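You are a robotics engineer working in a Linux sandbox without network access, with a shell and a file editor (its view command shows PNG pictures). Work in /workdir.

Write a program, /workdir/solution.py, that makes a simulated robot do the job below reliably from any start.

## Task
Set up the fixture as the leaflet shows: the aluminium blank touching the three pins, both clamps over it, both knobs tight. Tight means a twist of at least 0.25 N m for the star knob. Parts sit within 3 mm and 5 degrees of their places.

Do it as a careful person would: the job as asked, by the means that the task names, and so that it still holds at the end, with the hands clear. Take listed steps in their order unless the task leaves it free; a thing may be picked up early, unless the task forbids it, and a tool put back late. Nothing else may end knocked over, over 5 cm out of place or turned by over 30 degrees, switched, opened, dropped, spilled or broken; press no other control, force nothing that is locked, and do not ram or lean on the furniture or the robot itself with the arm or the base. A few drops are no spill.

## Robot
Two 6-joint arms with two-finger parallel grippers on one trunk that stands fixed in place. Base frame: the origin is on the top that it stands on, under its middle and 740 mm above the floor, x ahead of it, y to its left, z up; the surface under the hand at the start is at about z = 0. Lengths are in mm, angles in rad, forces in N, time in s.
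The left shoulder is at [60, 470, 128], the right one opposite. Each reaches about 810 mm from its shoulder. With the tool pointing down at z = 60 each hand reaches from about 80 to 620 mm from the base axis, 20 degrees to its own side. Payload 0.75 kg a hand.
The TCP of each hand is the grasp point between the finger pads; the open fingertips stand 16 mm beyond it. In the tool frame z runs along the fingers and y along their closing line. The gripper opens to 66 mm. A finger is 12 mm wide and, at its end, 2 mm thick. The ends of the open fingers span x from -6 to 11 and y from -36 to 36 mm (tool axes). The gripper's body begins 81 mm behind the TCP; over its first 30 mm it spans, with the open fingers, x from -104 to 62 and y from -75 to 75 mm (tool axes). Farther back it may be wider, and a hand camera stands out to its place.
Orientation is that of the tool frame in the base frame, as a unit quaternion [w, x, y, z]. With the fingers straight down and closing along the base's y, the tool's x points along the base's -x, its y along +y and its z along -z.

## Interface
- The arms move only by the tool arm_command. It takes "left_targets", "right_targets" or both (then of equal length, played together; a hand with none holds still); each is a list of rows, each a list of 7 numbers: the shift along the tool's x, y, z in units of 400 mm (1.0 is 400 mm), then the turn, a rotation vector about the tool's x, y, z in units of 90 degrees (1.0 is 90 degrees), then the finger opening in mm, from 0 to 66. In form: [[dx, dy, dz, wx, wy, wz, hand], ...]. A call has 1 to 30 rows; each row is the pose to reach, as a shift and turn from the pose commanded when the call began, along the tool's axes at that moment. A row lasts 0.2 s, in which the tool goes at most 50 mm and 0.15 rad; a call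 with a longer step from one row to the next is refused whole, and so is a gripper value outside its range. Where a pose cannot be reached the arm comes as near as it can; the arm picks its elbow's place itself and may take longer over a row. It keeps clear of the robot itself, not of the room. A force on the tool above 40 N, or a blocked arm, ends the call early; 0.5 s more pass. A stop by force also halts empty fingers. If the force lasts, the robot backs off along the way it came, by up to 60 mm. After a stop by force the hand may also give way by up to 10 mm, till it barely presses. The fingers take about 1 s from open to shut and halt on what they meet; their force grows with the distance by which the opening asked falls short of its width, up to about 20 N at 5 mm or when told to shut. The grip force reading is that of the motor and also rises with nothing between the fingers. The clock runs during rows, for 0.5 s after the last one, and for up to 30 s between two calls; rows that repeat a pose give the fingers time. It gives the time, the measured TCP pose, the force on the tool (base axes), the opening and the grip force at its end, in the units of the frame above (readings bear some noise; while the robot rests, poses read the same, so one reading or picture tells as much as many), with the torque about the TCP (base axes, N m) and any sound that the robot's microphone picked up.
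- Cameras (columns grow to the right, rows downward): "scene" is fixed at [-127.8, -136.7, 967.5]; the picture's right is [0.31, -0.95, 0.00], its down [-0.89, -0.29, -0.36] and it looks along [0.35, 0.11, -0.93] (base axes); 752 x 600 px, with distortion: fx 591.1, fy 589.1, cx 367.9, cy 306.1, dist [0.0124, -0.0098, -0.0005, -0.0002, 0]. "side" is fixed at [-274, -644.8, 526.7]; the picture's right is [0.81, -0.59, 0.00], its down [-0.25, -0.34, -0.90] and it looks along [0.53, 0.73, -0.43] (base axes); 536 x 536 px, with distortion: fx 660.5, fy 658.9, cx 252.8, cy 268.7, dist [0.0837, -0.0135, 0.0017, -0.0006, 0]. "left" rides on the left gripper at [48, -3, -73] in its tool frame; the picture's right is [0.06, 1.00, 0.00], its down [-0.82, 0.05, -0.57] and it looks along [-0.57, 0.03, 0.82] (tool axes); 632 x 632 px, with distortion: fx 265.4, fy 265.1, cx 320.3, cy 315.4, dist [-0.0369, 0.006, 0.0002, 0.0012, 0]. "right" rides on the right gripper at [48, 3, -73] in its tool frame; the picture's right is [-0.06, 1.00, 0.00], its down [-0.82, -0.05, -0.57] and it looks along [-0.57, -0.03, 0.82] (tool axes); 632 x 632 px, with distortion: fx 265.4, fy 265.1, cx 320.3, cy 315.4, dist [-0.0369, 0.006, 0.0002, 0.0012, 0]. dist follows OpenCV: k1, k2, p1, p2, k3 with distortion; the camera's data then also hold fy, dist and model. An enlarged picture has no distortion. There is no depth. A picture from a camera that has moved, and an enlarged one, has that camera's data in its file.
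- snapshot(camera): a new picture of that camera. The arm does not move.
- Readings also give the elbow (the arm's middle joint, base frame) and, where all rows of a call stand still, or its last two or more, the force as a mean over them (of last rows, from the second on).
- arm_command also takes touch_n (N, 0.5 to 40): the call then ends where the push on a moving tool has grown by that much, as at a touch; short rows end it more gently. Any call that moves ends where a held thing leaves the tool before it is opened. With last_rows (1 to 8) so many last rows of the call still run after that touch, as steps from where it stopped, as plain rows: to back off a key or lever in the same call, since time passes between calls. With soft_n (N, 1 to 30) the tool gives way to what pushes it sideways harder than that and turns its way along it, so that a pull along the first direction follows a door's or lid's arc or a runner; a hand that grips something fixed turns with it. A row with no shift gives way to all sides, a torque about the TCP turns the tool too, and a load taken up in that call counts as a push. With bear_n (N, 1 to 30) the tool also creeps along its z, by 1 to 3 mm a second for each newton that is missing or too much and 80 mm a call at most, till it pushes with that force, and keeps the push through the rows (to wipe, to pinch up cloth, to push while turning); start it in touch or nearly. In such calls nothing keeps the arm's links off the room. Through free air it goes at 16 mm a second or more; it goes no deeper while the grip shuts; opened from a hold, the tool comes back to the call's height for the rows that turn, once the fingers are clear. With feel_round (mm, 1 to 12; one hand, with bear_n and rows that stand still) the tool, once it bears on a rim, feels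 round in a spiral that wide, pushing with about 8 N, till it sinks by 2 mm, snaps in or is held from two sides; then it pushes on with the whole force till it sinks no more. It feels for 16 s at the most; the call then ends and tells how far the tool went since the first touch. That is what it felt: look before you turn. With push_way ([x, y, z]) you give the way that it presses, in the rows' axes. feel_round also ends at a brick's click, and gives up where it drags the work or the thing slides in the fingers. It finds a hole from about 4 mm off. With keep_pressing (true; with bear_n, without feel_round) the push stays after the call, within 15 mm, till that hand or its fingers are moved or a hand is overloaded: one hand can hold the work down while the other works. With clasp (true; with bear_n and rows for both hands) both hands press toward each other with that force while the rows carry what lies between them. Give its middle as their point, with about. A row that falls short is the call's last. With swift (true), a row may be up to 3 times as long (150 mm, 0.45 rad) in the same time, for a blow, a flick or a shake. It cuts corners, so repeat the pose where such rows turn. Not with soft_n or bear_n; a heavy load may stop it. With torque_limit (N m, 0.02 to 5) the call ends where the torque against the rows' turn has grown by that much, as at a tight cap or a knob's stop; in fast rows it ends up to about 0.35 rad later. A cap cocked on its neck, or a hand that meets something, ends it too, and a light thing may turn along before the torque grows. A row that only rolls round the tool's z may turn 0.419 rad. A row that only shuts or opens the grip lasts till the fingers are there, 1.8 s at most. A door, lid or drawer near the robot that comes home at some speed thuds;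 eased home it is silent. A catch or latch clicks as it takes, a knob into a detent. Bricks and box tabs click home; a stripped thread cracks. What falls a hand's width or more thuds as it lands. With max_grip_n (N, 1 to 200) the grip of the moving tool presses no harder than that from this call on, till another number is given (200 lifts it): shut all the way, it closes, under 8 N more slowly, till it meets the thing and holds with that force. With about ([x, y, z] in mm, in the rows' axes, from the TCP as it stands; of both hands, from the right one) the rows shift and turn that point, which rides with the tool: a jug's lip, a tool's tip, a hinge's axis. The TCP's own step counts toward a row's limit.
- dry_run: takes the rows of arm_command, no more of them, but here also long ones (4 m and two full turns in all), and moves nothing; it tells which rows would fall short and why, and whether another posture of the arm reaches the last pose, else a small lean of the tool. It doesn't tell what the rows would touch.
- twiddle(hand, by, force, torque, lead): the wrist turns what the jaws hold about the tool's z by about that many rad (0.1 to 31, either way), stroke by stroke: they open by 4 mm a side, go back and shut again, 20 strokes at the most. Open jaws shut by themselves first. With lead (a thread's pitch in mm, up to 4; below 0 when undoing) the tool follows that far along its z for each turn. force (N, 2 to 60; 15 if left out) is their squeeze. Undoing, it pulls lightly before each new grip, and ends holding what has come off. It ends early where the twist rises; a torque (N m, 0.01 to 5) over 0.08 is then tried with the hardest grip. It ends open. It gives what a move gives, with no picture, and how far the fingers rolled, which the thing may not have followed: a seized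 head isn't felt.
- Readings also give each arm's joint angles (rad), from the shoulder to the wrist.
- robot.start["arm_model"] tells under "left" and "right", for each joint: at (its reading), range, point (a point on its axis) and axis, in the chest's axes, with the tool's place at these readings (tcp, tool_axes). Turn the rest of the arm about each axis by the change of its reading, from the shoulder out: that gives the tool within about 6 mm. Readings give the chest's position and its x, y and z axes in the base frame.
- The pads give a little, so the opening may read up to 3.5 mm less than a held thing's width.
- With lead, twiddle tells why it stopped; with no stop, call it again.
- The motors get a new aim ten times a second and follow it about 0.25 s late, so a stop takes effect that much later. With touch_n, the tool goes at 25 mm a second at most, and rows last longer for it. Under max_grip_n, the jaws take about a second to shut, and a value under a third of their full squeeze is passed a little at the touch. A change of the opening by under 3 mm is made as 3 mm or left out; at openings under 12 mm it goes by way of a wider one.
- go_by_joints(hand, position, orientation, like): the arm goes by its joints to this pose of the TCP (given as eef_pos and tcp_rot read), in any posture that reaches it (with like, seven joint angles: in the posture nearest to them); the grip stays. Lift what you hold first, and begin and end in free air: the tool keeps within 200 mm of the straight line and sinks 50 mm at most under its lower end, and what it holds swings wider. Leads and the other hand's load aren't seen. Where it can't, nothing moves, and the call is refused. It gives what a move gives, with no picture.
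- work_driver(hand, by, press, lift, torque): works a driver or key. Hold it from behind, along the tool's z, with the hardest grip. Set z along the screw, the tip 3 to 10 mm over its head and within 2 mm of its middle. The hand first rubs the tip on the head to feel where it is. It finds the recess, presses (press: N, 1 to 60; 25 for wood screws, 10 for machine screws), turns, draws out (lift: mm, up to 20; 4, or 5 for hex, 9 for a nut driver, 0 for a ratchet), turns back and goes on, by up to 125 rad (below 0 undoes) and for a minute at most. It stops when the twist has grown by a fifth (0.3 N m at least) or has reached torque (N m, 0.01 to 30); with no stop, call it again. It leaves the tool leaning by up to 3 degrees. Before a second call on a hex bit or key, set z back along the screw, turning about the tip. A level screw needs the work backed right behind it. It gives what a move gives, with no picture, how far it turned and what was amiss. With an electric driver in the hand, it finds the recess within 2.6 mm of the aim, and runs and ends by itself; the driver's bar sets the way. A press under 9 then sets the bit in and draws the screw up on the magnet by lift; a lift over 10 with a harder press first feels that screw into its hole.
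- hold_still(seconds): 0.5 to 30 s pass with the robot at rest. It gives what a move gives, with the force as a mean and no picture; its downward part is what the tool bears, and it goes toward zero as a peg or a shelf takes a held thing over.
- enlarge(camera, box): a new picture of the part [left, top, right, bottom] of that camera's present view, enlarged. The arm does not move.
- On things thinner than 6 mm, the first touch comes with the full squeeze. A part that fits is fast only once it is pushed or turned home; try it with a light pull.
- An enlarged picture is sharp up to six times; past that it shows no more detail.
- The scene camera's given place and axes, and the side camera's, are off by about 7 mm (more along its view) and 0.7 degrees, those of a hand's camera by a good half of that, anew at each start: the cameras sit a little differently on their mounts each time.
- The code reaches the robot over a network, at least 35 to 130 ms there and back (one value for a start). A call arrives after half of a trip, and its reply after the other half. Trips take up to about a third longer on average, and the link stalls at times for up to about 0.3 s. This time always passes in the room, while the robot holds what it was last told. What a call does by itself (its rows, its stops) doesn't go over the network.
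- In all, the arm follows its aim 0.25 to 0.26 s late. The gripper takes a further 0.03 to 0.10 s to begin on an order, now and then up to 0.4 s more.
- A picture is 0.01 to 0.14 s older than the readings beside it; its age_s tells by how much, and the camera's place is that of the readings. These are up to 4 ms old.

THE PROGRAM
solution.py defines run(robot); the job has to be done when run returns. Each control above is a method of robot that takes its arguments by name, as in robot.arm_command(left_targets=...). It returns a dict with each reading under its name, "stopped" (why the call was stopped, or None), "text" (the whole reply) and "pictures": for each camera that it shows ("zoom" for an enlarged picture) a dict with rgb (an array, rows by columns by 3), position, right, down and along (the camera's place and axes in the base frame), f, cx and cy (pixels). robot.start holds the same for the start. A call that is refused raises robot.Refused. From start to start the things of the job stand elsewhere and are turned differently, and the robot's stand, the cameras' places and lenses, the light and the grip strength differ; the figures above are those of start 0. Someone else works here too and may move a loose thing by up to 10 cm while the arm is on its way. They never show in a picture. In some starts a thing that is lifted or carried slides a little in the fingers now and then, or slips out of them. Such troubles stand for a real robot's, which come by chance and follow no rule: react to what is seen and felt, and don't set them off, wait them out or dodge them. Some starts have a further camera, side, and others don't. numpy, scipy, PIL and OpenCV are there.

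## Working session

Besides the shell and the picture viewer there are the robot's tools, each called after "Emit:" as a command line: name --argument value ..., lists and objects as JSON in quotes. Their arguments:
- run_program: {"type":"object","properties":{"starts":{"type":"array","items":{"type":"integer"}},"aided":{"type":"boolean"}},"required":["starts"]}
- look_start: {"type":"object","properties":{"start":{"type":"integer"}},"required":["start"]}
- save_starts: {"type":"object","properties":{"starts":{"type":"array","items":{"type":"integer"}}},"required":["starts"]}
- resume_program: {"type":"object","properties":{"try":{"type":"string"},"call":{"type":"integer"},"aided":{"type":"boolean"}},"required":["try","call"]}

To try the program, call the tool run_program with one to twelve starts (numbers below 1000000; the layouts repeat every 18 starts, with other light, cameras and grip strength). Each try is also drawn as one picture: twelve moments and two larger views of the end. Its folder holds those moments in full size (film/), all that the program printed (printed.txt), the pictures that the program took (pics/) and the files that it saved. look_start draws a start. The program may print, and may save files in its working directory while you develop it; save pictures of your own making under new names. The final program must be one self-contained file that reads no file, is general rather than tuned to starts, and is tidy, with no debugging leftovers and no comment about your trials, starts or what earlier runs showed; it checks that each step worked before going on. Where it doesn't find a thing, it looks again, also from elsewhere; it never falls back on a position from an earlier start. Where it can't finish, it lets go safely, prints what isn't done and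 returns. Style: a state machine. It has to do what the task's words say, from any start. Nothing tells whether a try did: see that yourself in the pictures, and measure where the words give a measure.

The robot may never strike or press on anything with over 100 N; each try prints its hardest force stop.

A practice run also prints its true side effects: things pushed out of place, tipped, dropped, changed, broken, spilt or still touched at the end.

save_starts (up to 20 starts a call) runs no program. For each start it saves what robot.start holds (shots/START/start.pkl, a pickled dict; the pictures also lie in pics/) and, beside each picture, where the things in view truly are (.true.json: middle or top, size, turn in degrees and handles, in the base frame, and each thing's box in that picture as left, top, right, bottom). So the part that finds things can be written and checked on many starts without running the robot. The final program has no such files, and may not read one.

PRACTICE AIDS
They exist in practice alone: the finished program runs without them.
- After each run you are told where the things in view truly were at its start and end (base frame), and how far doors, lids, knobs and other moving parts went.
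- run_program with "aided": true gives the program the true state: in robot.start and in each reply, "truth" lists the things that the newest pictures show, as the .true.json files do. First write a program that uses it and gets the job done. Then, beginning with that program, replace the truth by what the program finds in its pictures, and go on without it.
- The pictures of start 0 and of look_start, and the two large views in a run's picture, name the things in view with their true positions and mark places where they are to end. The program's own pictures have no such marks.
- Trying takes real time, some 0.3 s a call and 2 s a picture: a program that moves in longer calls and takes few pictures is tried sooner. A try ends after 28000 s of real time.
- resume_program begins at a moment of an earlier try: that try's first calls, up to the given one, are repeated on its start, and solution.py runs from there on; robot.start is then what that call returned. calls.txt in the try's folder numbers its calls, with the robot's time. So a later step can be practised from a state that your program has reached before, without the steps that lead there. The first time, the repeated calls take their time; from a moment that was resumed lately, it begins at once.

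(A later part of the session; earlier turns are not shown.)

```bash
cd /workdir && cat src/52_parts.py src/60_terrain.py src/65_plan.py
```

```text
# ---------------------------------------------------------------- finding the parts

WORK_AREA = np.array([[-20, -560], [620, 560]])
LEDGE = 19.0                                        # about the height of the rack and of the blank
PLAIN = 0.62                                        # the score of a part that is seen well from close by
ON_FLOOR = spread(10, 1.5, 1.5, 12)                 # what is unknown of a part that lies as its rest has it,
PROPPED = spread(10, 8, 15, 12)                     # and of one that may lie on something else


class Find:
    """A part as it was seen: how it rests, where, on what height, and how well it matched."""

    def __init__(self, kind, rest, T, floor, score):
        self.kind, self.rest, self.pose, self.floor, self.score = kind, rest, T, floor, score
        self.place = carry(T, kind.middle)


class Blob:
    """A patch of a part's colour, in a window of the picture. The `unsure` pixels may or may not belong to it."""

    def __init__(self, view, kind, mask, unsure):
        self.view, self.kind, self.middle = view, kind, np.array([columns.mean(), rows.mean()])
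        self.scale = view.scale(view.ground(self.middle, 15))
        margin = math.ceil(kind.radius * self.scale) + 4
        self.corner = np.array([columns.min(), rows.min()]) - margin
        window = np.s_[rows.min():rows.max() + 2 * margin + 1, columns.min():columns.max() + 2 * margin + 1]
        self.mask, self.open = np.pad(mask, margin)[window], np.pad((view.hidden == 0) & ~unsure, margin)[window]
        self.tones = np.stack([np.pad(tone, margin)[window] for tone in view.tones], -1)
        gap = cv2.distanceTransform((~self.mask).astype(np.uint8), cv2.DIST_L2, 3)
        rim = self.open & (gap > 3) & (gap < 3 + 4 * self.scale)
        self.alone = is_table(*self.tones[rim].T).sum() > 0.8 * rim.sum()
        self.mirrors = kind is KNOB or kind is PIN and not self.alone       # its flanks look like the ground

    def cover(self, solid, T):
        """The silhouette in the window, less the half pixel all round that painting adds."""
        pixels = self.view.project(carry(T, solid.corners)) - self.corner - 0.5
        faces = solid is self.kind.body or not self.mirrors or solid.normals @ T[2, :3] > 0.3
        painted = solid.paint(np.zeros(self.mask.shape, np.uint8), pixels, self.view.eye(T), faces)
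        return cv2.erode(painted, np.ones((2, 2), np.uint8)) > 0

    def centred(self, T):
        """T, shifted along the floor till the part's silhouette has its middle on the blob's."""
        for _ in range(2):
            rows, columns = np.nonzero(self.cover(self.kind.shown, T) & self.open)
            if len(rows):
                z, middle = carry(T, self.kind.middle)[2], self.corner + [columns.mean(), rows.mean()]
                T = shifted(T, self.view.ground(self.middle, z) - self.view.ground(middle, z))
        return T

    def match(self, T):
        """How well the part at T accounts for the blob, and the rest of its body for what else is there."""
        whole, body = self.cover(self.kind.shown, T), self.cover(self.kind.body, T)
        shown, rest = whole & self.open, body & ~whole & self.open
        core = shown & (cv2.erode(whole.astype(np.uint8), disc(CELL)) > 0)
        score = (shown & self.mask).sum() / max((core | self.mask & (whole | ~body)).sum(), 1)
        around = self.open & ~body & ~self.mask
        if rest.any() and around.any():
            light, warm, _ = (self.tones[rest] - np.median(self.tones[around], 0)).T
            score -= 0.5 * ((abs(warm) < 0.1) & (abs(light) < 0.5)).sum() / body.sum()
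        return score * (shown.sum() / max(whole.sum(), 1)) ** 0.25

    def bored(self):
        """Whether there is a dark hole in the blob."""
        hull = cv2.convexHull(np.argwhere(self.mask)[:, ::-1].astype(np.int32))
        inner = cv2.erode(cv2.fillConvexPoly(np.zeros(self.mask.shape, np.uint8), hull, 1), np.ones((5, 5), np.uint8))
        light = self.tones[inner > 0][:, 0]
        return len(light) > 0 and (light < min(np.median(light) - 0.9, -1.3)).mean() > 0.015

    def refine(self, rest, T, sigma, floor):
        """Fits the part to its edges. Lying otherwise than upright, or otherwise than on the floor, counts against it."""
        kind = self.kind
        seen = fit(self.view, kind, T, sigma, (5, 3, 1.5, 0.8, 0.5), pivot=kind.middle)
        gap = carry(seen.pose, kind.body.corners)[:, 2].min() - floor
        oddness = (0.03 * min(kind.turnovers[rest], 1) + 0.05 * (sigma is PROPPED)
                   + 0.03 * max(-gap - 2.5, 0) + 0.006 * max(gap - 2.5, 0) + 0.02 * max(gap - 20, 0))
        return Find(kind, rest, seen.pose, floor, self.match(seen.pose) * (0.6 + 0.4 * seen.score) - oddness)

    def best_on(self, floor, rests, sigmas):
        """The likeliest way for the part to lie at that height."""
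        kind, guesses = self.kind, []
        x, y, _ = self.view.ground(self.middle, floor + 15)
        for rest in rests:
            period = 360 // len(kind.spins) if abs(kind.rests[rest][2, 2]) > 0.999 else 360
            poses = [self.centred(level(x, y, floor, yaw * DEG) @ kind.rests[rest]) for yaw in range(0, period, 15)]
            matches = np.array([self.match(T) for T in poses])
            peaks = matches * (matches >= np.roll(matches, 1)) * (matches >= np.roll(matches, -1))
            guesses += [(matches[k], rest, poses[k]) for k in {*np.argsort(-matches)[:2], *np.argsort(-peaks)[:2]}]
        best = max(match for match, _, _ in guesses)
        return max((self.refine(rest, T, sigma, floor) for match, rest, T in guesses if match > best - 0.15
                    for sigma in sigmas), key=lambda find: find.score)

    def identify(self, floor, former):
        """The likeliest way for the part to lie there: on the floor, on or against something, in a hole, or as before."""
        kind = self.kind
        finds = [self.best_on(floor, kind.rests, [ON_FLOOR] if self.alone and kind is not KNOB else [ON_FLOOR, PROPPED])]
        if former is not None:
            finds.append(self.refine(former.rest, self.centred(former.pose), PROPPED, former.floor))
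        if not self.alone and finds[0].score > 0.2:
            finds.append(self.best_on(floor + LEDGE, kind.rests, [ON_FLOOR]))
            if kind is PIN and floor > 0:
                finds.append(self.best_on(floor - SHANK, ["upright"], [ON_FLOOR]))
        return max(finds, key=lambda find: find.score - 0.03 * (find.floor != floor))


def find_parts(view, kind, floor, wanted, former=None, split=False):
    """The parts of that kind in the view, the plainest first.

    `floor` tells the height under a place, `wanted` whether to look there, and `former` how the part was last
    seen. With `split`, patches are cut apart where their lightness steps, to tell a part from like things beside it.
    """
    square = np.ones((3, 3), np.uint8)
    mask = (kind.shade(*view.tones) & (view.hidden == 0)).astype(np.uint8)
    whole = mask = cv2.morphologyEx(cv2.morphologyEx(mask, cv2.MORPH_OPEN, square), cv2.MORPH_CLOSE, square)
    if split:
        steps = cv2.morphologyEx(cv2.GaussianBlur(view.tones[0], (0, 0), 0.8), cv2.MORPH_GRADIENT, square)
        mask = cv2.morphologyEx(whole * (steps < 0.12), cv2.MORPH_OPEN, square)
    unsure = split & (whole > 0) | (kind is KNOB) & is_gold(*view.tones)         # a knob's hub is of brass
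    usual = np.prod(np.sort(np.ptp(kind.shown.corners, axis=0))[1:])
    count, labels, stats, middles = cv2.connectedComponentsWithStats(mask)
    finds = []
    for k in range(1, count):
        place = view.ground(middles[k], 15)
        if 0.25 < stats[k, cv2.CC_STAT_AREA] / view.scale(place) ** 2 / usual < 2.2 and wanted(place):
            patch = cv2.dilate((labels == k).astype(np.uint8), square, iterations=2 * split) & whole
            outlines = cv2.findContours(patch, cv2.RETR_EXTERNAL, cv2.CHAIN_APPROX_NONE)[0]
            outlines = [cv2.convexHull(np.concatenate(outlines))] if kind is PIN else outlines
            filled = cv2.drawContours(np.zeros_like(mask), outlines, -1, 1, cv2.FILLED) > 0
            blob = Blob(view, kind, filled & (view.hidden == 0), unsure & ~filled)
            if not (kind is PIN and blob.bored() or kind is KNOB and split and not blob.bored()):
                finds.append(blob.identify(floor(place), former))
    return sorted(finds, key=lambda find: -find.score)


def overlap(view, kind, T):
    """How well the part's silhouette matches the pixels of its shade, in and close round it."""
    shown = view.silhouette(kind.shown, T)
    near = (cv2.dilate(shown, disc(10 * view.scale(T[:3, 3]))) > 0) & (view.hidden == 0)
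    shown, shaded = shown[near] > 0, kind.shade(*view.tones)[near]
    return (shown & shaded).sum() / max((shown | shaded).sum(), 1)


def coloured_share(view, kind, T, shade):
    """The share of the part's silhouette that has that shade; NaN if hardly any of it shows."""
    shown = (cv2.erode(view.silhouette(kind.shown, T), np.ones((5, 5), np.uint8)) > 0) & (view.hidden == 0)
    return shade(*view.tones)[shown].mean() if shown.sum() > 30 else math.nan
# ---------------------------------------------------------------- what is in the way

CELL = 2.0
MAP_CORNER = np.array([-160.0, -720.0])
MAP_PLACES = np.stack(np.meshgrid(np.arange(470), np.arange(720), indexing="ij"), -1) * CELL + MAP_CORNER
CLUTTER_HEIGHT = 38.0                               # assumed for whatever is not the bare table
LEAFLET_ZONE, LEAFLET_SLOPE, LEAFLET_HEIGHT = 400.0, 2.0, 270.0
POST = ((55, 45), (46, 70), (34, 110), (26, 600))   # the radius and height of each tier
ARM_BASE = ((105, 20), (65, 80), (48, 170))
RADII = np.array([-4, -2, 0, 2, 4, 7, 10, 15, 22])  # the clearances that are told apart
NOTHING = -100.0


def disc(radius):
    size = 2 * round(radius / CELL) + 1
    return cv2.getStructuringElement(cv2.MORPH_ELLIPSE, (size, size))


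def grown(heights, radius):
    return (cv2.dilate if radius > 0 else cv2.erode)(heights, disc(abs(radius)))


def cells(points):
    index = np.round((np.asarray(points)[..., :2] - MAP_CORNER) / CELL).astype(int)
    return tuple(np.moveaxis(np.clip(index, 0, np.array(MAP_PLACES.shape[:2]) - 1), -1, 0))


class Terrain:
    """Height maps of the table: `firm` has what is known, `loose` also whatever was not seen to be bare."""

    def __init__(self, arms):
        self.clutter = np.ones(MAP_PLACES.shape[:2], bool)
        self.robot = np.full(self.clutter.shape, NOTHING, np.float32)
        for centre, tiers in [(np.zeros(2), POST)] + [(arm.chain.shoulder[:2], ARM_BASE) for arm in arms]:
            for radius, height in tiers:
                self.robot[length(MAP_PLACES - centre) < radius] = height
        self.build([])

    def see(self, view, known, around=None):
        """Clears what shows as bare table or as a known solid. Around a place, a close view also adds clutter."""
        bare = is_table(*view.tones)
        for solid, T in known:
            bare |= cv2.dilate(view.silhouette(solid, T), disc(5 * view.scale(T[:3, 3]))) > 0
        shown = np.where(view.hidden > 0, 0, np.where(bare, 1, 2)).astype(np.uint8)
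        places = np.dstack([MAP_PLACES, np.zeros(self.clutter.shape)])
        pixels = np.clip(view.project(places), -1e4, 1e4).astype(np.float32)
        shown = cv2.remap(shown, pixels, None, cv2.INTER_NEAREST)
        shown[unit(view.camera[:3, 3] - places)[..., 2] < 0.55] = 0
        if around is not None:
            shown[length(MAP_PLACES - around[:2]) > 90] = 0
            self.clutter |= cv2.morphologyEx((shown == 2).astype(np.uint8), cv2.MORPH_OPEN, disc(2)) > 0
        self.clutter &= shown != 1

    def build(self, known):
        """Makes the maps, with a copy grown by each of the radii. Broad clutter at the back is a leaflet."""
        clutter = cv2.morphologyEx(self.clutter.astype(np.uint8), cv2.MORPH_OPEN, disc(2))
        back = clutter * (MAP_PLACES[..., 0] > LEAFLET_ZONE)
        self.leaflets = cv2.morphologyEx(back, cv2.MORPH_OPEN, np.ones((65, 65), np.uint8)) > 0
        rise = np.minimum(np.cumsum(self.leaflets, 0) * CELL * LEAFLET_SLOPE + 20, LEAFLET_HEIGHT)
        firm = np.maximum(self.robot, np.where(self.leaflets, rise, NOTHING)).astype(np.float32)
        for corners in (carry(T, piece) for solid, T in known for piece in solid.pieces):
            hull = cv2.convexHull(np.stack(cells(corners)[::-1], -1).astype(np.int32))
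            firm = np.maximum(firm, cv2.fillConvexPoly(np.full_like(firm, NOTHING), hull, corners[:, 2].max()))
        loose = np.maximum(firm, np.where(clutter & ~self.leaflets, CLUTTER_HEIGHT, NOTHING)).astype(np.float32)
        self.firm, self.loose = (np.array([grown(heights, radius) for radius in RADII]) for heights in (firm, loose))
        self.space = CELL * cv2.distanceTransform((loose < 0).astype(np.uint8), cv2.DIST_L2, 5)

    def height(self, place):
        return self.firm[RADII == 0][0][cells(place)]

    @staticmethod
    def clearance(maps, points):
        """How far each point is from anything on the maps; below 0, how deep it is in it."""
        return np.minimum(RADII[:, None], points[:, 2] - maps[(slice(None), *cells(points))]).max(0)
# ---------------------------------------------------------------- planning

MOST_TILT = 66 * DEG
HOVER = 17.0                                        # how high a load is carried over what is under it
RELAY_COST = 5.0                                    # of putting a part down to take it anew
SPOTS = np.array(list(itertools.product(range(110, 471, 20), range(-380, 381, 20))), float)
GRIPPER_POINTS = GRIPPER.frame(10)


@functools.cache
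def hand_points(opening):
    """Points on the fingers and the gripper, and the distance that each is to keep beyond the bare minimum."""
    pads = oblong(-6, 11, -opening / 2 - 2, opening / 2 + 2, 16)
    points = np.r_[fingers(opening).frame(4), pads, GRIPPER_POINTS]
    return points, np.where(points[:, 2] < -55, 8.0, 0.0)


def lowest(T, opening):
    """The height of the hand's lowest point, with the tool at T."""
    return (hand_points(opening)[0] @ T[2, :3]).min() + T[2, 3]


def leaning(T, opening):
    """The cost of the tool's lean; infinite if it is too much, or takes the hand down to the table."""
    points, margins = hand_points(opening)
    tilt = angle_between(T[:3, 2], -Z)
    if tilt > MOST_TILT or (points @ T[2, :3] + T[2, 3] - margins).min() < 0:
        return math.inf
    return 1.2 * (tilt / (30 * DEG)) ** 2


def off_floor(T, opening, floor):
    """The tool pose, a little higher if the fingertips would touch the floor."""
    return up(T, min(max(floor + 2.5 - lowest(T, opening), 0), 7))


def holds(kind, T):
    """The grips that can be laid on a part at T, as (grip, the part's spin, the slope of the closing line)."""
    for grip, spin in itertools.product(kind.grips, kind.spins):
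        _, slant, steepness = grip.held[:3, :3] @ (T[2, :3] @ spin[:3, :3])
        if abs(slant) < 0.4 and -steepness > math.cos(MOST_TILT):
            yield grip, spin, slant


def stances(kind, now, spin, grip):
    """The ways to put a part down that the grip allows, as (cost of what is left to do, (rest, stance))."""
    choices = {rest: stance @ spin if rest == now else stance for rest, stance in kind.rests.items()
               if rest == now or kind.turnovers[rest] < kind.turnovers[now]}
    costs = [3 * RELAY_COST * kind.turnovers[rest] + leaning(up(stance @ inverse(grip.held), 5), grip.release)
             for rest, stance in choices.items()]
    return cheapest(costs, choices.items())


def crowding(clearance):
    return 10 * math.exp(-clearance / 2.5) if clearance > 0 else 10 - max(2 * clearance, 0.2 * clearance - 8)


def stretch(arm, places):
    """A rough cost of working at these places with the arm."""
    distance = length(places - arm.chain.shoulder[:2])
    return np.exp((distance - 560) / 30) + np.exp((230 - distance) / 30)


class Planner:
    """Chooses poses and ways for the hands by their costs."""

    def __init__(self, arms, rig, terrain):
        self.arms, self.rig, self.terrain = arms, rig, terrain

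    def floor(self, place):
        on_plate = (np.abs(carry(inverse(self.rig.plate), place)[:2]) < PLATE_HALF).all()
        return PLATE_HEIGHT if on_plate else 0.0

    def effort(self, arm, T, opening, rise=35.0):
        """How awkward it is to come down to the tool pose from `rise` above it; infinite if it cannot be."""
        lean = leaning(T, opening)
        if lean == math.inf:
            return math.inf
        q, spare = arm.chain.backward(up(T, rise))
        if spare < 5 or arm.chain.room(q) < 0.12 or q[4] < 0.25:
            return math.inf
        points, margins = hand_points(opening)
        points = carry(T, points)
        firm, loose = ((Terrain.clearance(maps, points) - margins).min()
                       for maps in (self.terrain.firm, self.terrain.loose))
        if firm < -2:
            return math.inf
        return (lean + crowding(loose) + 10 * (firm < 0) + 2 * math.exp(-spare / 25)
                + 3 * math.exp((170 - length(arm.chain.outward(T))) / 30) + 0.4 * q[3] ** 2 + 0.3 * (q[5] / 2.5) ** 4)

    def viewpoint(self, arm, place, distance, roll):
        """A tool pose from which the camera looks down on the place, with about that roll."""
        aside = unit(np.cross(place - arm.chain.shoulder, Z))
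        rotations = [turn(aside * tilt * DEG) @ down(yaw * DEG)
                     for tilt in (0, 15, 30, -15, -30) for yaw in range(0, 360, 20)]
        poses = [pose(place - rotation @ [30, 0, distance], rotation) for rotation in rotations]
        costs = [self.effort(arm, T, OPEN, 0) + 0.5 * abs(arm.chain.backward(T)[0][5] - roll) for T in poses]
        return next((T for _, T in cheapest(costs, poses)[:8] if arm.reaches(T)), None)

    def seats(self, arm, step, grip, held):
        """The step's seats that the arm can take the part to, as (cost, seat), the best first."""
        costs, plate = [], self.rig.plate
        end_on = step.kind is PIN and angle_between(carry(inverse(held), arm.mount[:3, 3]), Z) < 18 * DEG
        for seat in step.seats:
            T = plate @ seat @ inverse(held)
            facing = T[:3, 0] @ (plate[:3, 3] - T[:3, 3]) / 80
            costs.append(self.effort(arm, T, grip.release, step.entry + HOVER) + 0.3 * (1 - facing) + 3 * end_on)
        return cheapest(costs, step.seats)

    def seat_costs(self, step):
        """The cost of seating the part, for each arm and each grip that can."""
        return {(arm, grip): cost for arm in self.arms for grip in step.kind.grips if grip.seats
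                for cost, _ in self.seats(arm, step, grip, grip.held)[:1]}

    def outlook(self, step, rest, stance, receiver):
        """A function that gives the cost of going on with the part, once it is put down in that stance on a spot."""
        kind, seat = step.kind, self.rig.plate @ step.seats[0]
        if kind.turnovers[rest] < 1:
            return lambda spot: 0.2 * abs(wrap(yaw_of(spot @ stance) - yaw_of(seat), 2 * math.pi / len(step.seats)))
        takes = [(T, grip.opening) for grip, spin, slant in holds(kind, stance) if abs(slant) < 0.1 and not grip.cost
                 and leaning(T := off_floor(stance @ spin @ inverse(grip.held), grip.opening, 0), grip.opening) < math.inf
                 and any(other != rest for _, (other, _) in stances(kind, rest, spin, grip))]
        return lambda spot: min([30.0] + [self.effort(receiver, spot @ T, opening) for T, opening in takes])

    def put_down(self, step, plan, held, choices):
        """The tool pose that puts the part on a free place, handy for the receiver; None if there is none."""
        arm, receiver = plan.arm, plan.receiver
        merits = (np.maximum(step.kind.radius + 35 - self.terrain.space[cells(SPOTS)], 0) / 6
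                  + stretch(receiver, SPOTS) + stretch(arm, SPOTS) / 4 + length(SPOTS - arm.tool[:2, 3]) / 500)
        free = [k for k in np.argsort(merits) if self.terrain.space[cells(SPOTS[k])] > step.kind.radius + 8]
        spots = [(merits[k], level(*SPOTS[k], 0, yaw * DEG)) for k in free[:48:2] for yaw in range(0, 360, 30)]
        for _, (rest, stance) in choices:
            outlook, tool = self.outlook(step, rest, stance, receiver), stance @ inverse(held)
            costs = [merit + self.effort(arm, up(spot @ tool, 5), plan.grip.release) for merit, spot in spots]
            costs = [cost if cost == math.inf else cost + outlook(spot) for cost, (_, spot) in zip(costs, spots)]
            for _, (_, spot) in cheapest(costs, spots)[:4]:
                if arm.reaches(spot @ tool):
                    return spot @ tool
        return None

    def grasp(self, step, find, shunned):
        """The best way to take the part, to its seat or else to a better place; None if there is none."""
        seating = self.seat_costs(step)
        if not seating:
            return None
        (seater, _), least = min(seating.items(), key=lambda item: item[1])
        ways, costs, turns_over = [], [], find.kind.turnovers[find.rest] >= 1
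        for grip, spin, slant in holds(find.kind, find.pose):
            choices = stances(find.kind, find.rest, spin, grip)
            for arm, opening in itertools.product(self.arms, (grip.opening, grip.release)):
                plan = Plan(arm, grip, opening, find, spin, choices, arm if turns_over else seater)
                cost = (self.effort(arm, plan.goal, opening) + grip.cost + 2 * (opening < grip.opening)
                        + 10 * slant ** 2 + 4 * sum(map(plan.like, shunned)))
                ways += [(plan, [])] + [(plan, [choice]) for choice in choices]
                costs += [cost + seating.get((arm, grip), math.inf)]
                costs += [cost + RELAY_COST + least + left for left, _ in choices]
        for _, (plan, choice) in cheapest(costs, ways)[:40]:
            plan.direct = not choice
            if plan.arm.reaches(plan.goal) and (
                    plan.direct or self.put_down(step, plan, plan.grip.held, choice) is not None):
                return plan
        return None

    def free_rolls(self, arm, T):
        """The least and the most roll of the widest range that the hand can turn through at the tool pose."""
        def free(roll):
            return self.effort(arm, arm.chain.rolled(T, roll), SCREWING.opening, 20) < math.inf

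        runs = [list(run) for is_free, run in itertools.groupby(np.arange(*arm.chain.limits[5], 0.1), free) if is_free]
        return max(((run[0], run[-1]) for run in runs), key=np.ptp, default=(0, 0))

    def route(self, arm, goal, load):
        """The poses that lead to the goal. `load`, the points of what is held, goes low and round the clutter."""
        points, margins = hand_points(arm.opening or 30.0)
        points, margins = np.r_[points, load], np.r_[margins, np.zeros(len(load))]
        chain, best = arm.chain, (math.inf, None)
        for cost, stops, height in self.detours(arm, goal):
            if cost > best[0]:
                break
            poses = [arm.tool] + [chain.forward(q) for q in chain.path(arm.q, [*stops, goal], 30.0)]
            poses = self.lifted(arm, poses, points, height, len(load) > 0) + [goal]
            for T, before in zip(poses, [arm.tool] + poses):
                (q, spare), placed = chain.backward(T), carry(T, points)
                clearance = (np.minimum(Terrain.clearance(self.terrain.loose, placed), placed[:, 2]) - margins).min()
                cost += (max(10 - clearance, 0) ** 2 + 3000 * max(0.05 - chain.room(q), 0) + 10 * max(-spare, 0)
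                         + 2 * max(160 - length(chain.outward(T)), 0))
                if len(load):
                    cost += length((T - before)[:3, 3]) * placed[-len(load):, 2].min() / 250
            best = min(best, (cost, poses), key=lambda way: way[0])
        return best[1]

    @staticmethod
    def detours(arm, goal):
        """Ways to the goal, as (cost, stops on the way, least height), the cheapest first."""
        chain, start = arm.chain, arm.tool
        ends = [chain.backward(T)[0] for T in (start, goal)]
        half = pose((start + goal)[:3, 3] / 2, chain.forward(np.mean(ends, 0))[:3, :3])
        aside = unit(np.cross((goal - start)[:3, 3], Z))
        outward = unit((half[:3, 3] - chain.shoulder) * [1, 1, 0] + 60 * X)
        hub = chain.backward(pose(chain.shoulder * [1, 1, 0] + 330 * outward + 150 * Z, down(0)))[0]
        ways = [(0, []), (30, [chain.forward(np.r_[hub[:5], q[5]]) for q in ends])]
        ways += [(abs(shift) / 20, [shifted(half, shift * aside)]) for shift in (-150, -100, -50, 50, 100, 150)]
        return sorted(((cost + height / 10, stops, height) for cost, stops in ways for height in (0, 130, 200)),
                      key=lambda way: way[0])

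    def lifted(self, arm, poses, points, height, low):
        """The poses raised to the height, and by ramps over what lies on the table. If `low`, no higher than that."""
        tops = np.clip(self.terrain.loose[RADII == 15][0], 0, 80) + HOVER
        heights = np.array([(tops[cells(placed)] - placed[:, 2]).max() + T[2, 3]
                            for T in poses for placed in [carry(T, points)]])
        kept = [0, -1] if low else slice(None)
        heights[kept] = np.maximum(heights, [T[2, 3] for T in poses])[kept]
        way = np.r_[0, np.cumsum(length(np.diff([T[:2, 3] for T in poses], axis=0)) + 5)]
        heights = np.maximum((heights - 0.7 * np.abs(way - way[:, None])).max(1), height)
        return [self.at_height(arm, T, z) for T, z in zip(poses, heights)]

    @staticmethod
    def at_height(arm, T, height):
        """The pose at that height, drawn in as far as it takes to reach it."""
        T = up(T, height - T[2, 3])
        return shifted(T, -1.2 * max(4 - arm.chain.backward(T)[1], 0) * unit(arm.chain.outward(T)))


class Plan:
    """A way to take a part. `goal` is the tool's pose; unless `direct`, the part is put down on the way."""

    def __init__(self, arm, grip, opening, find, spin, stances, receiver):
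        self.arm, self.grip, self.opening = arm, grip, opening
        self.direct, self.stances, self.receiver = True, stances, receiver
        self.aim(find, spin)

    def aim(self, find, spin):
        self.part = find.pose @ spin
        self.goal = off_floor(self.part @ inverse(self.grip.held), self.opening, find.floor)

    def follow(self, find):
        """Keeps the grip, for the part as it is seen now."""
        self.aim(find, min(find.kind.spins, key=lambda spin: length(step_between(self.part, find.pose @ spin)[3:])))

    def like(self, other):
        step = step_between(self.goal, other.goal)
        return self.arm is other.arm and length(step[:3]) < 25 and length(step[3:]) < 25 * DEG


def cheapest(costs, things):
    """The things of finite cost, as (cost, thing), the cheapest first."""
    return sorted(((cost, thing) for cost, thing in zip(costs, things) if cost < math.inf), key=lambda pair: pair[0])
```

```bash
cd /workdir && cat src/70_job.py
```

```text
# ---------------------------------------------------------------- the state machine

SURVEYS = ([(300, 170, 280), (430, 250, 280), (150, 250, 280)],
           [(370, 350, 240), (390, 90, 240), (270, 90, 240), (170, 150, 240), (230, 320, 240)])
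TIGHT = 0.36                                        # N m, with a margin over what is asked
MOST_TROUBLES, MOST_GRASPS, MOST_SURVEYS = 14, 18, 4        # for each step


class State(enum.Enum):
    SURVEY = "look the table over"
    CALIBRATE = "calibrate the arms on the plate"
    NEXT = "turn to the next step"
    LOCATE = "take a close look at a part"
    GRASP = "pick the part up"
    RELAY = "put it down where it is easier to take"
    SEAT = "put it in its place"
    VERIFY = "see whether it sits well"
    TIGHTEN = "screw the knob down"
    RECOVER = "get back to a safe state"
    CHECK = "look the whole fixture over"
    GIVE_UP = "let go"
    DONE = "done"


class Job:
    """Each state is a method of its name that returns the next state, or raises Trouble."""

    def __init__(self, robot):
        self.robot, self.arms = robot, [Arm(robot, side) for side in ("left", "right")]
        self.rig, self.terrain = Rig(self.arms), Terrain(self.arms)
        self.planner = Planner(self.arms, self.rig, self.terrain)
        self.arm, self.step, self.calibrated = self.arms[0], None, set()
        self.done = {}                              # the finished steps, with their parts' poses on the plate
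        self.shots, self.hints = [], {}             # the last survey, and where it suggests parts of each kind
        self.snags = []                             # the places where a part could not be taken since then
        self.find = self.plan = None                # the part to take, and how
        self.held = None                            # its pose in the tool frame, while it is held
        self.left_at = None                         # its pose on the plate, once it has been let go there
        self.tight, self.shunned, self.trouble = False, [], None
        self.troubles = self.grasps = self.surveys = 0

    def run(self):
        state = State.SURVEY
        while state is not State.DONE:
            try:
                state = getattr(self, state.name.lower())()
            except (Trouble, self.robot.Refused) as trouble:
                self.trouble, self.troubles = trouble, self.troubles + 1
                state = (State.DONE if state is State.GIVE_UP
                         else State.RECOVER if self.troubles <= MOST_TROUBLES else State.GIVE_UP)
        for step in STEPS:
            if step not in self.done:
                print(f"Not done: {step.name}" + (f" ({self.trouble})" if step is self.step else ""))

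    # ------------------------------------------------------------ states

    def survey(self):
        if self.surveys == MOST_SURVEYS:
            self.trouble = Trouble("the plate or the part was not found")
            return State.GIVE_UP
        stops, self.surveys = SURVEYS[self.surveys % 2], self.surveys + 1
        self.shots, self.hints, self.snags = [], {}, []
        for arm in sorted(self.arms, key=lambda arm: arm is not self.arm):
            self.arm = arm
            arm.grip(OPEN)
            for stop in [pose((x, arm.sign * y, z), down(0)) for x, y, z in stops] + [arm.parking]:
                self.travel(stop) if self.calibrated else arm.go(stop)
                self.shots.append(Shot(arm))
                if arm not in self.calibrated:
                    self.rig.see_fingers(arm, self.shots[-1].picture)
                self.sight_plate(self.shots[-1])
        if self.rig.plate is None:
            return State.SURVEY
        self.map_survey()
        return State.CALIBRATE

    def calibrate(self):
        for arm in self.arms[::-1]:
            if arm not in self.calibrated:
                self.use(arm)
                for distance, roll in ((140, 0), (100, 1.4), (100, -1.4)):
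                    if self.sight_plate(self.look_at(self.rig.plate[:3, 3], distance, roll)) is not None:
                        self.calibrated.add(arm)
                if arm not in self.calibrated:
                    return State.SURVEY
                self.map_survey()
        return State.NEXT

    def next(self):
        step = next((step for step in STEPS if step not in self.done), None)
        if step is not self.step:
            self.step, self.left_at, self.tight, self.shunned = step, None, False, []
            self.troubles = self.grasps = self.surveys = 0
        return State.CHECK if step is None else State.LOCATE

    def locate(self):
        kind, hints = self.step.kind, self.hints_of(self.step.kind)
        if not hints:
            return State.SURVEY
        place = hints.pop(0)
        self.use(min(self.arms, key=lambda arm: stretch(arm, place[:2]) + (arm is not self.arm)))
        self.arm.grip(OPEN)
        shot = self.look_at(place, 115, np.clip(self.arm.q[5], -1.5, 1.5))
        finds = self.loose_parts(shot, kind, place, 170)
        plain = [find for find in finds if find.score > PLAIN]
        if not plain:
            hints[:0] = [find.place for find in finds[:1] if find.score > 0.45 and length(find.place - place) > 30]
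            return State.LOCATE
        self.find = min(plain, key=lambda find: length(find.place - place))
        hints[:] = [hint for hint in hints if length(hint - self.find.place) > 40]
        self.terrain.see(shot.view(), self.fixture() + [(kind.body, self.find.pose)], self.find.place)
        return State.GRASP

    def grasp(self):
        kind, self.grasps = self.step.kind, self.grasps + 1
        if self.grasps > MOST_GRASPS:
            return State.GIVE_UP
        self.terrain.build(self.fixture())
        self.plan = plan = self.planner.grasp(self.step, self.find, self.shunned)
        if plan is None:
            raise Trouble("there is no way to take the part to its place")
        arm, grip = plan.arm, plan.grip
        self.use(arm)
        arm.grip(plan.opening)
        self.shunned.append(plan)
        for _ in range(3):
            self.travel(self.hover(plan.goal, carry(plan.part, kind.body.corners)))
            finds = self.loose_parts(Shot(arm), kind, self.find.place, 45)
            if not finds or finds[0].score < PLAIN - 0.1:
                raise Trouble("the part is not where it was")
            self.find, before = finds[0], plan.goal
            plan.follow(self.find)
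            change = step_between(before, plan.goal)
            if length(change[3:]) > 15 * DEG or length(change[:3]) > 25 or abs(change[2]) > 8:
                return State.GRASP
            if length(change[:2]) < 4:
                break
        above = up(plan.goal, (arm.tool - plan.goal)[2, 3])
        arm.settle(above, within=1.2)
        if arm.press(up(plan.goal, 1), lag=4) > 3.5:
            raise Trouble("the fingers came down on something")
        if arm.force[2] > 7:
            arm.ease()
        else:
            arm.settle(plan.goal, within=0.9)
        arm.grip(0)
        if not grip.fits(arm.width):
            raise Trouble("the fingers did not close on the part")
        self.held = moved(grip.held, step_between(grip.held, inverse(arm.tool) @ plan.part) * [1, 0, 1, 0, 1, 0])
        arm.go(up(arm.tool, 20), pace=CAREFUL)
        self.sight_load(Shot(arm))
        self.find = None
        if not plan.direct:
            return State.RELAY
        self.shunned.remove(plan)
        return State.SEAT

    def relay(self):
        arm, plan, kind = self.arm, self.plan, self.step.kind
        for _ in range(4):
            goals = (self.planner.put_down(self.step, plan, held, plan.stances) for held in (self.held, plan.grip.held))
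            goal = next((goal for goal in goals if goal is not None), None)
            if goal is None:
                raise Trouble("there is no room to put the part down")
            self.travel(up(self.resting(goal), 25))
            shot, middle = Shot(arm), carry(goal @ self.held, kind.middle)
            self.sight_load(shot)
            self.terrain.see(shot.view([(kind.body, shot.tool @ self.held)], 3), self.fixture(), middle)
            self.terrain.build(self.fixture())
            if (self.terrain.space[cells(middle)] > kind.radius
                    and self.planner.effort(arm, up(goal, 5), plan.grip.release) < math.inf):
                break
        arm.settle(up(self.resting(goal), 10), within=0.8)
        arm.press(up(goal, -8), lag=4)
        self.let_go()
        self.hints_of(kind).insert(0, middle)
        return State.LOCATE

    def seat(self):
        arm, step = self.arm, self.step
        seats = self.planner.seats(arm, step, self.plan.grip, self.held)
        seat = next((seat for _, seat in seats[:4] if arm.reaches(self.rig.plate @ seat @ inverse(self.held))), None)
        if seat is None:
            return State.RELAY
        near = shifted(seat, [3, -3, 0]) if step.kind is BLANK else seat
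        self.travel(up(self.rig.plate @ near @ inverse(self.held), step.entry + HOVER))
        goal, tip = self.sight_seat(near)
        if length((goal - arm.tool)[:2, 3]) > 12:
            return State.SEAT
        arm.settle(up(goal, step.entry + 8), tip, 1.0)
        for aside in (0, 0, X, -X, Y, -Y):
            goal, tip = self.sight_seat(near)
            goal = shifted(goal, aside)
            arm.settle(up(goal, step.entry + 3), tip)
            depth = -0.5 if step.kind is BLANK else 3
            if arm.press(up(goal, step.entry - 5), tip) < 2 and arm.press(up(goal, -depth), tip) < depth + 3:
                break
            arm.ease()
            arm.go(up(arm.tool, (goal - arm.tool)[2, 3] + step.entry + 7), pace=SLOW)
        else:
            raise Trouble("the part does not go into its place")
        if step.kind is BLANK:
            self.slide_home(shifted(goal, self.rig.plate[:3, :3] @ (seat - near)[:3, 3]))
        self.left_at = seat
        self.let_go()
        return State.VERIFY

    def verify(self):
        step, seat = self.step, self.left_at
        seen = self.sight_seated(Shot(self.arm), step, seat)
        if seen is None:
            seen = self.sight_seated(self.look_at(carry(self.rig.plate, seat[:3, 3]), 100, 0), step, seat)
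        if seen is not None and step.kind is KNOB:
            self.left_at = level(*seat[:2, 3], np.clip(seen[2, 3], CLAMP_HEIGHT, THREAD_START), yaw_of(seen))
            if not self.tight:
                return State.TIGHTEN
            if seen[2, 3] > CLAMP_HEIGHT + 4.5:
                self.tight = False
                raise Trouble("the knob is stiff but not down")
        if seen is not None and (step.kind is KNOB or step.sits_well(seat, seen, min(0.2 * self.grasps, 1))):
            self.done[step] = seat
            self.terrain.build(self.fixture())
            return State.NEXT
        self.left_at, self.tight = None, False
        self.hints_of(step.kind).insert(0, carry(self.rig.plate, seat[:3, 3]))
        if seen is None:
            raise Trouble("the part is not in its place")
        self.find = Find(step.kind, "upright", self.rig.plate @ seen, PLATE_HEIGHT, 1.0)
        return State.GRASP

    def tighten(self):
        sixth, on_knob = math.pi / 3, self.rig.plate @ self.left_at @ inverse(SCREWING.held)
        rolls = {arm: self.planner.free_rolls(arm, on_knob) for arm in self.arms}
        arm = max(self.arms, key=lambda arm: (min(np.ptp(rolls[arm]), 3 * sixth), arm is self.arm))
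        low, high = rolls[arm]
        if high - low < 1.5 * sixth:
            raise Trouble("there is no room to turn the knob")
        self.use(arm)
        arm.grip(SCREWING.opening)
        self.travel(up(arm.chain.rolled(on_knob, low + sixth / 2), 45))
        friction, turned, stiff = 0.1, 0.0, False
        while not self.tight:
            if turned > 65:
                raise Trouble("the knob turns without getting tight")
            roll = arm.chain.backward(self.screwing_pose(self.rig.plate))[0][5]
            back = int(roll > high - 0.9) if stiff else math.floor((roll - low) / sixth)
            self.take_knob(roll - back * sixth)
            start = arm.q[5]
            if stiff:
                self.tight, stiff = self.wrench(friction, min(high, start + 0.9)), False
            else:
                try:
                    arm.roll(high - start, torque_limit=0.3)
                    friction = float(np.clip(arm.twist, 0.08, 0.2))
                except Stopped:
                    stiff = True
            angle = arm.q[5] - start
            drop = min(angle / (2 * math.pi) * THREAD_LEAD, self.left_at[2, 3] - CLAMP_HEIGHT)
            self.left_at, turned = self.left_at @ level(0, 0, -drop, -angle), turned + max(angle, 2)
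            arm.grip(SCREWING.opening)
        self.left_at[2, 3] = CLAMP_HEIGHT
        arm.go(up(arm.tool, 45), pace=CAREFUL)
        return State.VERIFY

    def recover(self):
        arm = self.arm
        if self.held is not None:
            arm.grip(0)
            if arm.width > EMPTY:
                arm.go(up(arm.tool, np.clip(120 - arm.tool[2, 3], 0, 30)), pace=CAREFUL)
                return State.RELAY
        if self.held is not None or self.find is not None:
            place = arm.tool[:3, 3] * [1, 1, 0] if self.held is not None else self.find.place
            self.hints_of(self.step.kind).insert(0, place)
            self.snags += [place] * (self.held is None)
        self.held = self.find = None
        arm.grip(min(max(arm.width + 12, arm.opening), OPEN))
        arm.go(self.planner.at_height(arm, arm.tool, max(arm.tool[2, 3], 100)), pace=CAREFUL)
        if len(self.calibrated) < len(self.arms):
            return State.SURVEY
        return State.NEXT if self.left_at is None else State.VERIFY

    def check(self):
        doubts = list(STEPS)
        for roll in (0, 1.5, -1.5):
            shot = self.look_at(self.rig.plate[:3, 3], 120, roll)
            doubts = [step for step in doubts if (seen := self.sight_seated(shot, step, self.done[step])) is None
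                      or not step.sits_well(self.done[step], seen, 1.2)]
            if not doubts:
                break
        for step in doubts:
            print(f"In doubt: {step.name}")
        self.travel(self.arm.parking)
        return State.DONE

    def give_up(self):
        arm = self.arm
        if self.held is not None:
            arm.press(up(arm.tool, -arm.tool[2, 3]), lag=4)
            self.let_go()
        arm.grip(OPEN)
        self.travel(arm.parking)
        return State.DONE

    # ------------------------------------------------------------ moves

    def use(self, arm):
        """Makes this the working arm, and parks the other."""
        if arm is not self.arm:
            self.travel(self.arm.parking)
            self.arm = arm

    def travel(self, goal):
        arm, loaded = self.arm, self.held is not None
        load = carry(self.held, self.step.kind.body.frame(6)) if loaded else np.zeros((0, 3))
        for _ in range(3):
            miss = step_between(arm.tool, goal)
            if length(miss[:3]) < 6 and length(miss[3:]) < 3 * DEG:
                return
            arm.go(*self.planner.route(arm, goal, load), pace=CARRYING if loaded else FAST)
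        if length((goal - arm.tool)[:3, 3]) > 20:
            raise Trouble("the arm does not get there")

    def hover(self, goal, corners):
        """The goal, raised till the fingertips clear the part with these corners and any clutter."""
        return up(goal, max(corners[:, 2].max(), CLUTTER_HEIGHT) + 13 - lowest(goal, self.arm.opening))

    def resting(self, goal):
        """The goal, at the height at which the load touches the table."""
        return up(goal, -carry(goal @ self.held, self.step.kind.body.corners)[:, 2].min())

    def let_go(self):
        arm, self.held = self.arm, None
        arm.ease()
        arm.grip(self.plan.grip.release)
        arm.go(up(arm.tool, 50), pace=CAREFUL)

    def slide_home(self, home):
        """Slides the blank against the two pins and then against the third, and leans on them lightly."""
        self.arm.ease()
        for x, y in ((3, 0), (0, 1), (-2, 2), (-2, 2), (-2, 2), (-1, 1)):
            self.arm.go(shifted(home, self.rig.plate[:3, :3] @ [x, y, 0.5]), pace=SLOW)

    def screwing_pose(self, plate):
        """The tool's pose on the knob, with the roll that is nearest to its present one."""
        poses = [plate @ self.left_at @ spin @ inverse(SCREWING.held) for spin in KNOB.spins]
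        return min(poses, key=lambda T: abs(self.arm.chain.backward(T)[0][5] - self.arm.q[5]))

    def take_knob(self, roll):
        """Turns the open hand to that roll, centres it on the knob and shuts it."""
        arm = self.arm
        if abs(roll - arm.q[5]) > 0.2:
            arm.roll(roll - arm.q[5])
        plate = self.sight_plate(Shot(arm), [(KNOB.body, self.rig.plate @ self.left_at)])
        goal = self.screwing_pose(self.rig.plate if plate is None else plate)
        if (arm.tool - goal)[2, 3] > 10:
            arm.settle(up(goal, 20), within=1.2)
        arm.settle(goal, within=0.9)
        arm.grip(0)
        if not SCREWING.fits(arm.width):
            raise Trouble("the fingers did not close on the knob's flats")

    def wrench(self, friction, limit):
        """Turns the knob on in short steps, till it is tight or pries the fingers apart. Tells if it is tight."""
        arm, width, most = self.arm, self.arm.width, 0.0
        while arm.q[5] < limit and most < TIGHT and arm.width < width + 1.2:
            arm.roll(0.07)
            most = max(most, arm.twist - friction)
        return most > 0.8 * TIGHT

    # ------------------------------------------------------------ looks

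    def fixture(self, plate=None, without=None):
        """The solids of the plate and of what is on it."""
        plate = self.rig.plate if plate is None else plate
        return [(PLATE.body, plate), (STUD_RODS, plate)] + [
            (step.kind.body, plate @ seat) for step, seat in self.done.items() if step is not without]

    def map_survey(self):
        self.terrain.clutter[:] = True
        for shot in self.shots:
            self.terrain.see(shot.view(), self.fixture())
        self.terrain.build(self.fixture())

    def look_at(self, place, distance, roll):
        goal = self.planner.viewpoint(self.arm, place, distance, roll)
        if goal is None:
            raise Trouble("there is nowhere to look from")
        self.travel(goal)
        return Shot(self.arm)

    def loose_parts(self, shot, kind, near=None, within=math.inf):
        """The parts of that kind in the shot, other than those in place and those in the leaflets' pictures."""
        def wanted(place):
            return (((place[:2] > WORK_AREA[0]) & (place[:2] < WORK_AREA[1])).all()
                    and self.terrain.height(place) < 70 and (near is None or length((place - near)[:2]) < within))

        covers = [(solid, T) for solid, T in self.fixture()[2:] if solid is not BLANK.body]
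        search = functools.partial(find_parts, kind=kind, floor=self.planner.floor, wanted=wanted, former=self.find)
        finds = search(shot.view(self.fixture() if kind is KNOB else covers, 2.0))
        if near is not None and all(find.score < PLAIN for find in finds):
            finds += search(shot.view(covers, 2.0), split=True)
        for find in finds:
            find.score -= 0.05 * sum(length(find.place - snag) < 25 for snag in self.snags)
        return sorted(finds, key=lambda find: -find.score)

    def hints_of(self, kind):
        """The places that are still to be tried for such a part, the likeliest first."""
        if kind not in self.hints:
            self.hints[kind] = []
            finds = [find for shot in self.shots for find in self.loose_parts(shot, kind)]
            for find in sorted(finds, key=lambda find: -find.score):
                if find.score > 0.4 and all(length(find.place - hint) > 35 for hint in self.hints[kind]):
                    self.hints[kind].append(find.place)
        return self.hints[kind]

    def sight_plate(self, shot, covers=()):
        """Where the shot, which has to be the newest, shows the plate; None if it does not."""
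        def fitted(guess):
            view = shot.view([*covers, *self.fixture(guess)[1:]])
            return fit(view, PLATE, guess, spread(5, 5, 2, 2), (5, 3, 1.5, 0.8, 0.5))

        tracked = fitted(self.rig.plate) if shot.arm in self.calibrated else None
        sightings = [] if tracked is None else [tracked]
        if tracked is None or tracked.score < 0.7:
            guess = find_plate(shot.view(covers))
            sightings += [] if guess is None else [fitted(guess)]
            sightings += [fitted(seen.pose @ pose(PITCH * way)) for seen in sightings for way in (X, -X, Y, -Y)]
        seen = max(sightings, key=lambda sighting: sighting.score, default=None)
        if seen is None or seen.count < 80 or seen.score < (0.5 if seen is tracked else 0.75):
            return None
        from_tool = inverse(shot.tool) @ seen.pose
        self.rig.see_plate(shot.arm, seen)
        return shot.tool @ from_tool

    def sight_load(self, shot):
        """Finds how the part lies in the fingers, where it may have slid. Tells whether that could be seen."""
        kind, view = self.step.kind, shot.view()
        if shot.width < EMPTY:
            raise Trouble("the part has slipped out")
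        view.camera = shot.arm.mount
        pivot, sigma = carry(inverse(self.held), PINCH), np.r_[3, 1, 3, kind.wobble]
        seen = fit(view, kind, self.held, sigma, pivot=pivot)
        if seen.score < 0.65:
            leans = (0,) if kind is PIN else (-20, 0, 20)
            starts = [pose(PINCH + [x, 0, z], turn(Y * lean * DEG)) @ pose(-PINCH) @ self.held
                      for x, z, lean in itertools.product((-5, 0, 5), (0, 5), leans)]
            seen = max([seen] + [fit(view, kind, T, sigma, pivot=pivot) for T in starts],
                       key=lambda other: (1 + other.score) * overlap(view, kind, other.pose) + 0.25 * (other is seen))
        if seen.score < 0.35:
            return False
        self.held = seen.pose
        return True

    def sight_seat(self, seat):
        """The tool pose that takes the held part to the seat, and the part's tip in the tool frame."""
        shot = Shot(self.arm)
        if not self.sight_load(shot):
            raise Trouble("the part is not seen in the fingers")
        plate = self.sight_plate(shot, [(self.step.kind.body, shot.tool @ self.held)])
        goal = (self.rig.plate if plate is None else plate) @ seat @ inverse(self.held)
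        return goal, carry(self.held, self.step.tip)

    def sight_seated(self, shot, step, seat):
        """The pose on the plate of the part that should be at the seat; None if it is not seen there."""
        kind = step.kind
        plate = self.sight_plate(shot, [(kind.body, self.rig.plate @ seat)])
        plate = self.rig.plate if plate is None else plate
        higher = [(solid, T) for solid, T in self.fixture(plate, step)[2:]
                  if carry(T, solid.corners)[:, 2].max() > carry(plate @ seat, kind.body.corners)[:, 2].max() + 2]
        view = shot.view(higher)
        if kind is KNOB:
            starts = [plate @ level(*seat[:2, 3], z, yaw_of(seat) + yaw * DEG)
                      for z in (CLAMP_HEIGHT, THREAD_START) for yaw in (0, 20, 40)]
            seen = max((fit(view, kind, T, spread(0.5, 3, 1, 8), pivot=kind.middle) for T in starts),
                       key=Sighting.matched)
            there = coloured_share(view, kind, seen.pose, is_red) < 0.15
        else:
            seen = fit(view, kind, plate @ seat, spread(3, 3, 1, 4), (5, 3, 1.5, 0.8, 0.5), pivot=kind.middle)
            there = coloured_share(view, kind, seen.pose, kind.shade) > 0.35 and seen.score > 0.3
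        return inverse(plate) @ seen.pose if there else None


def run(robot):
    Job(robot).run()
```

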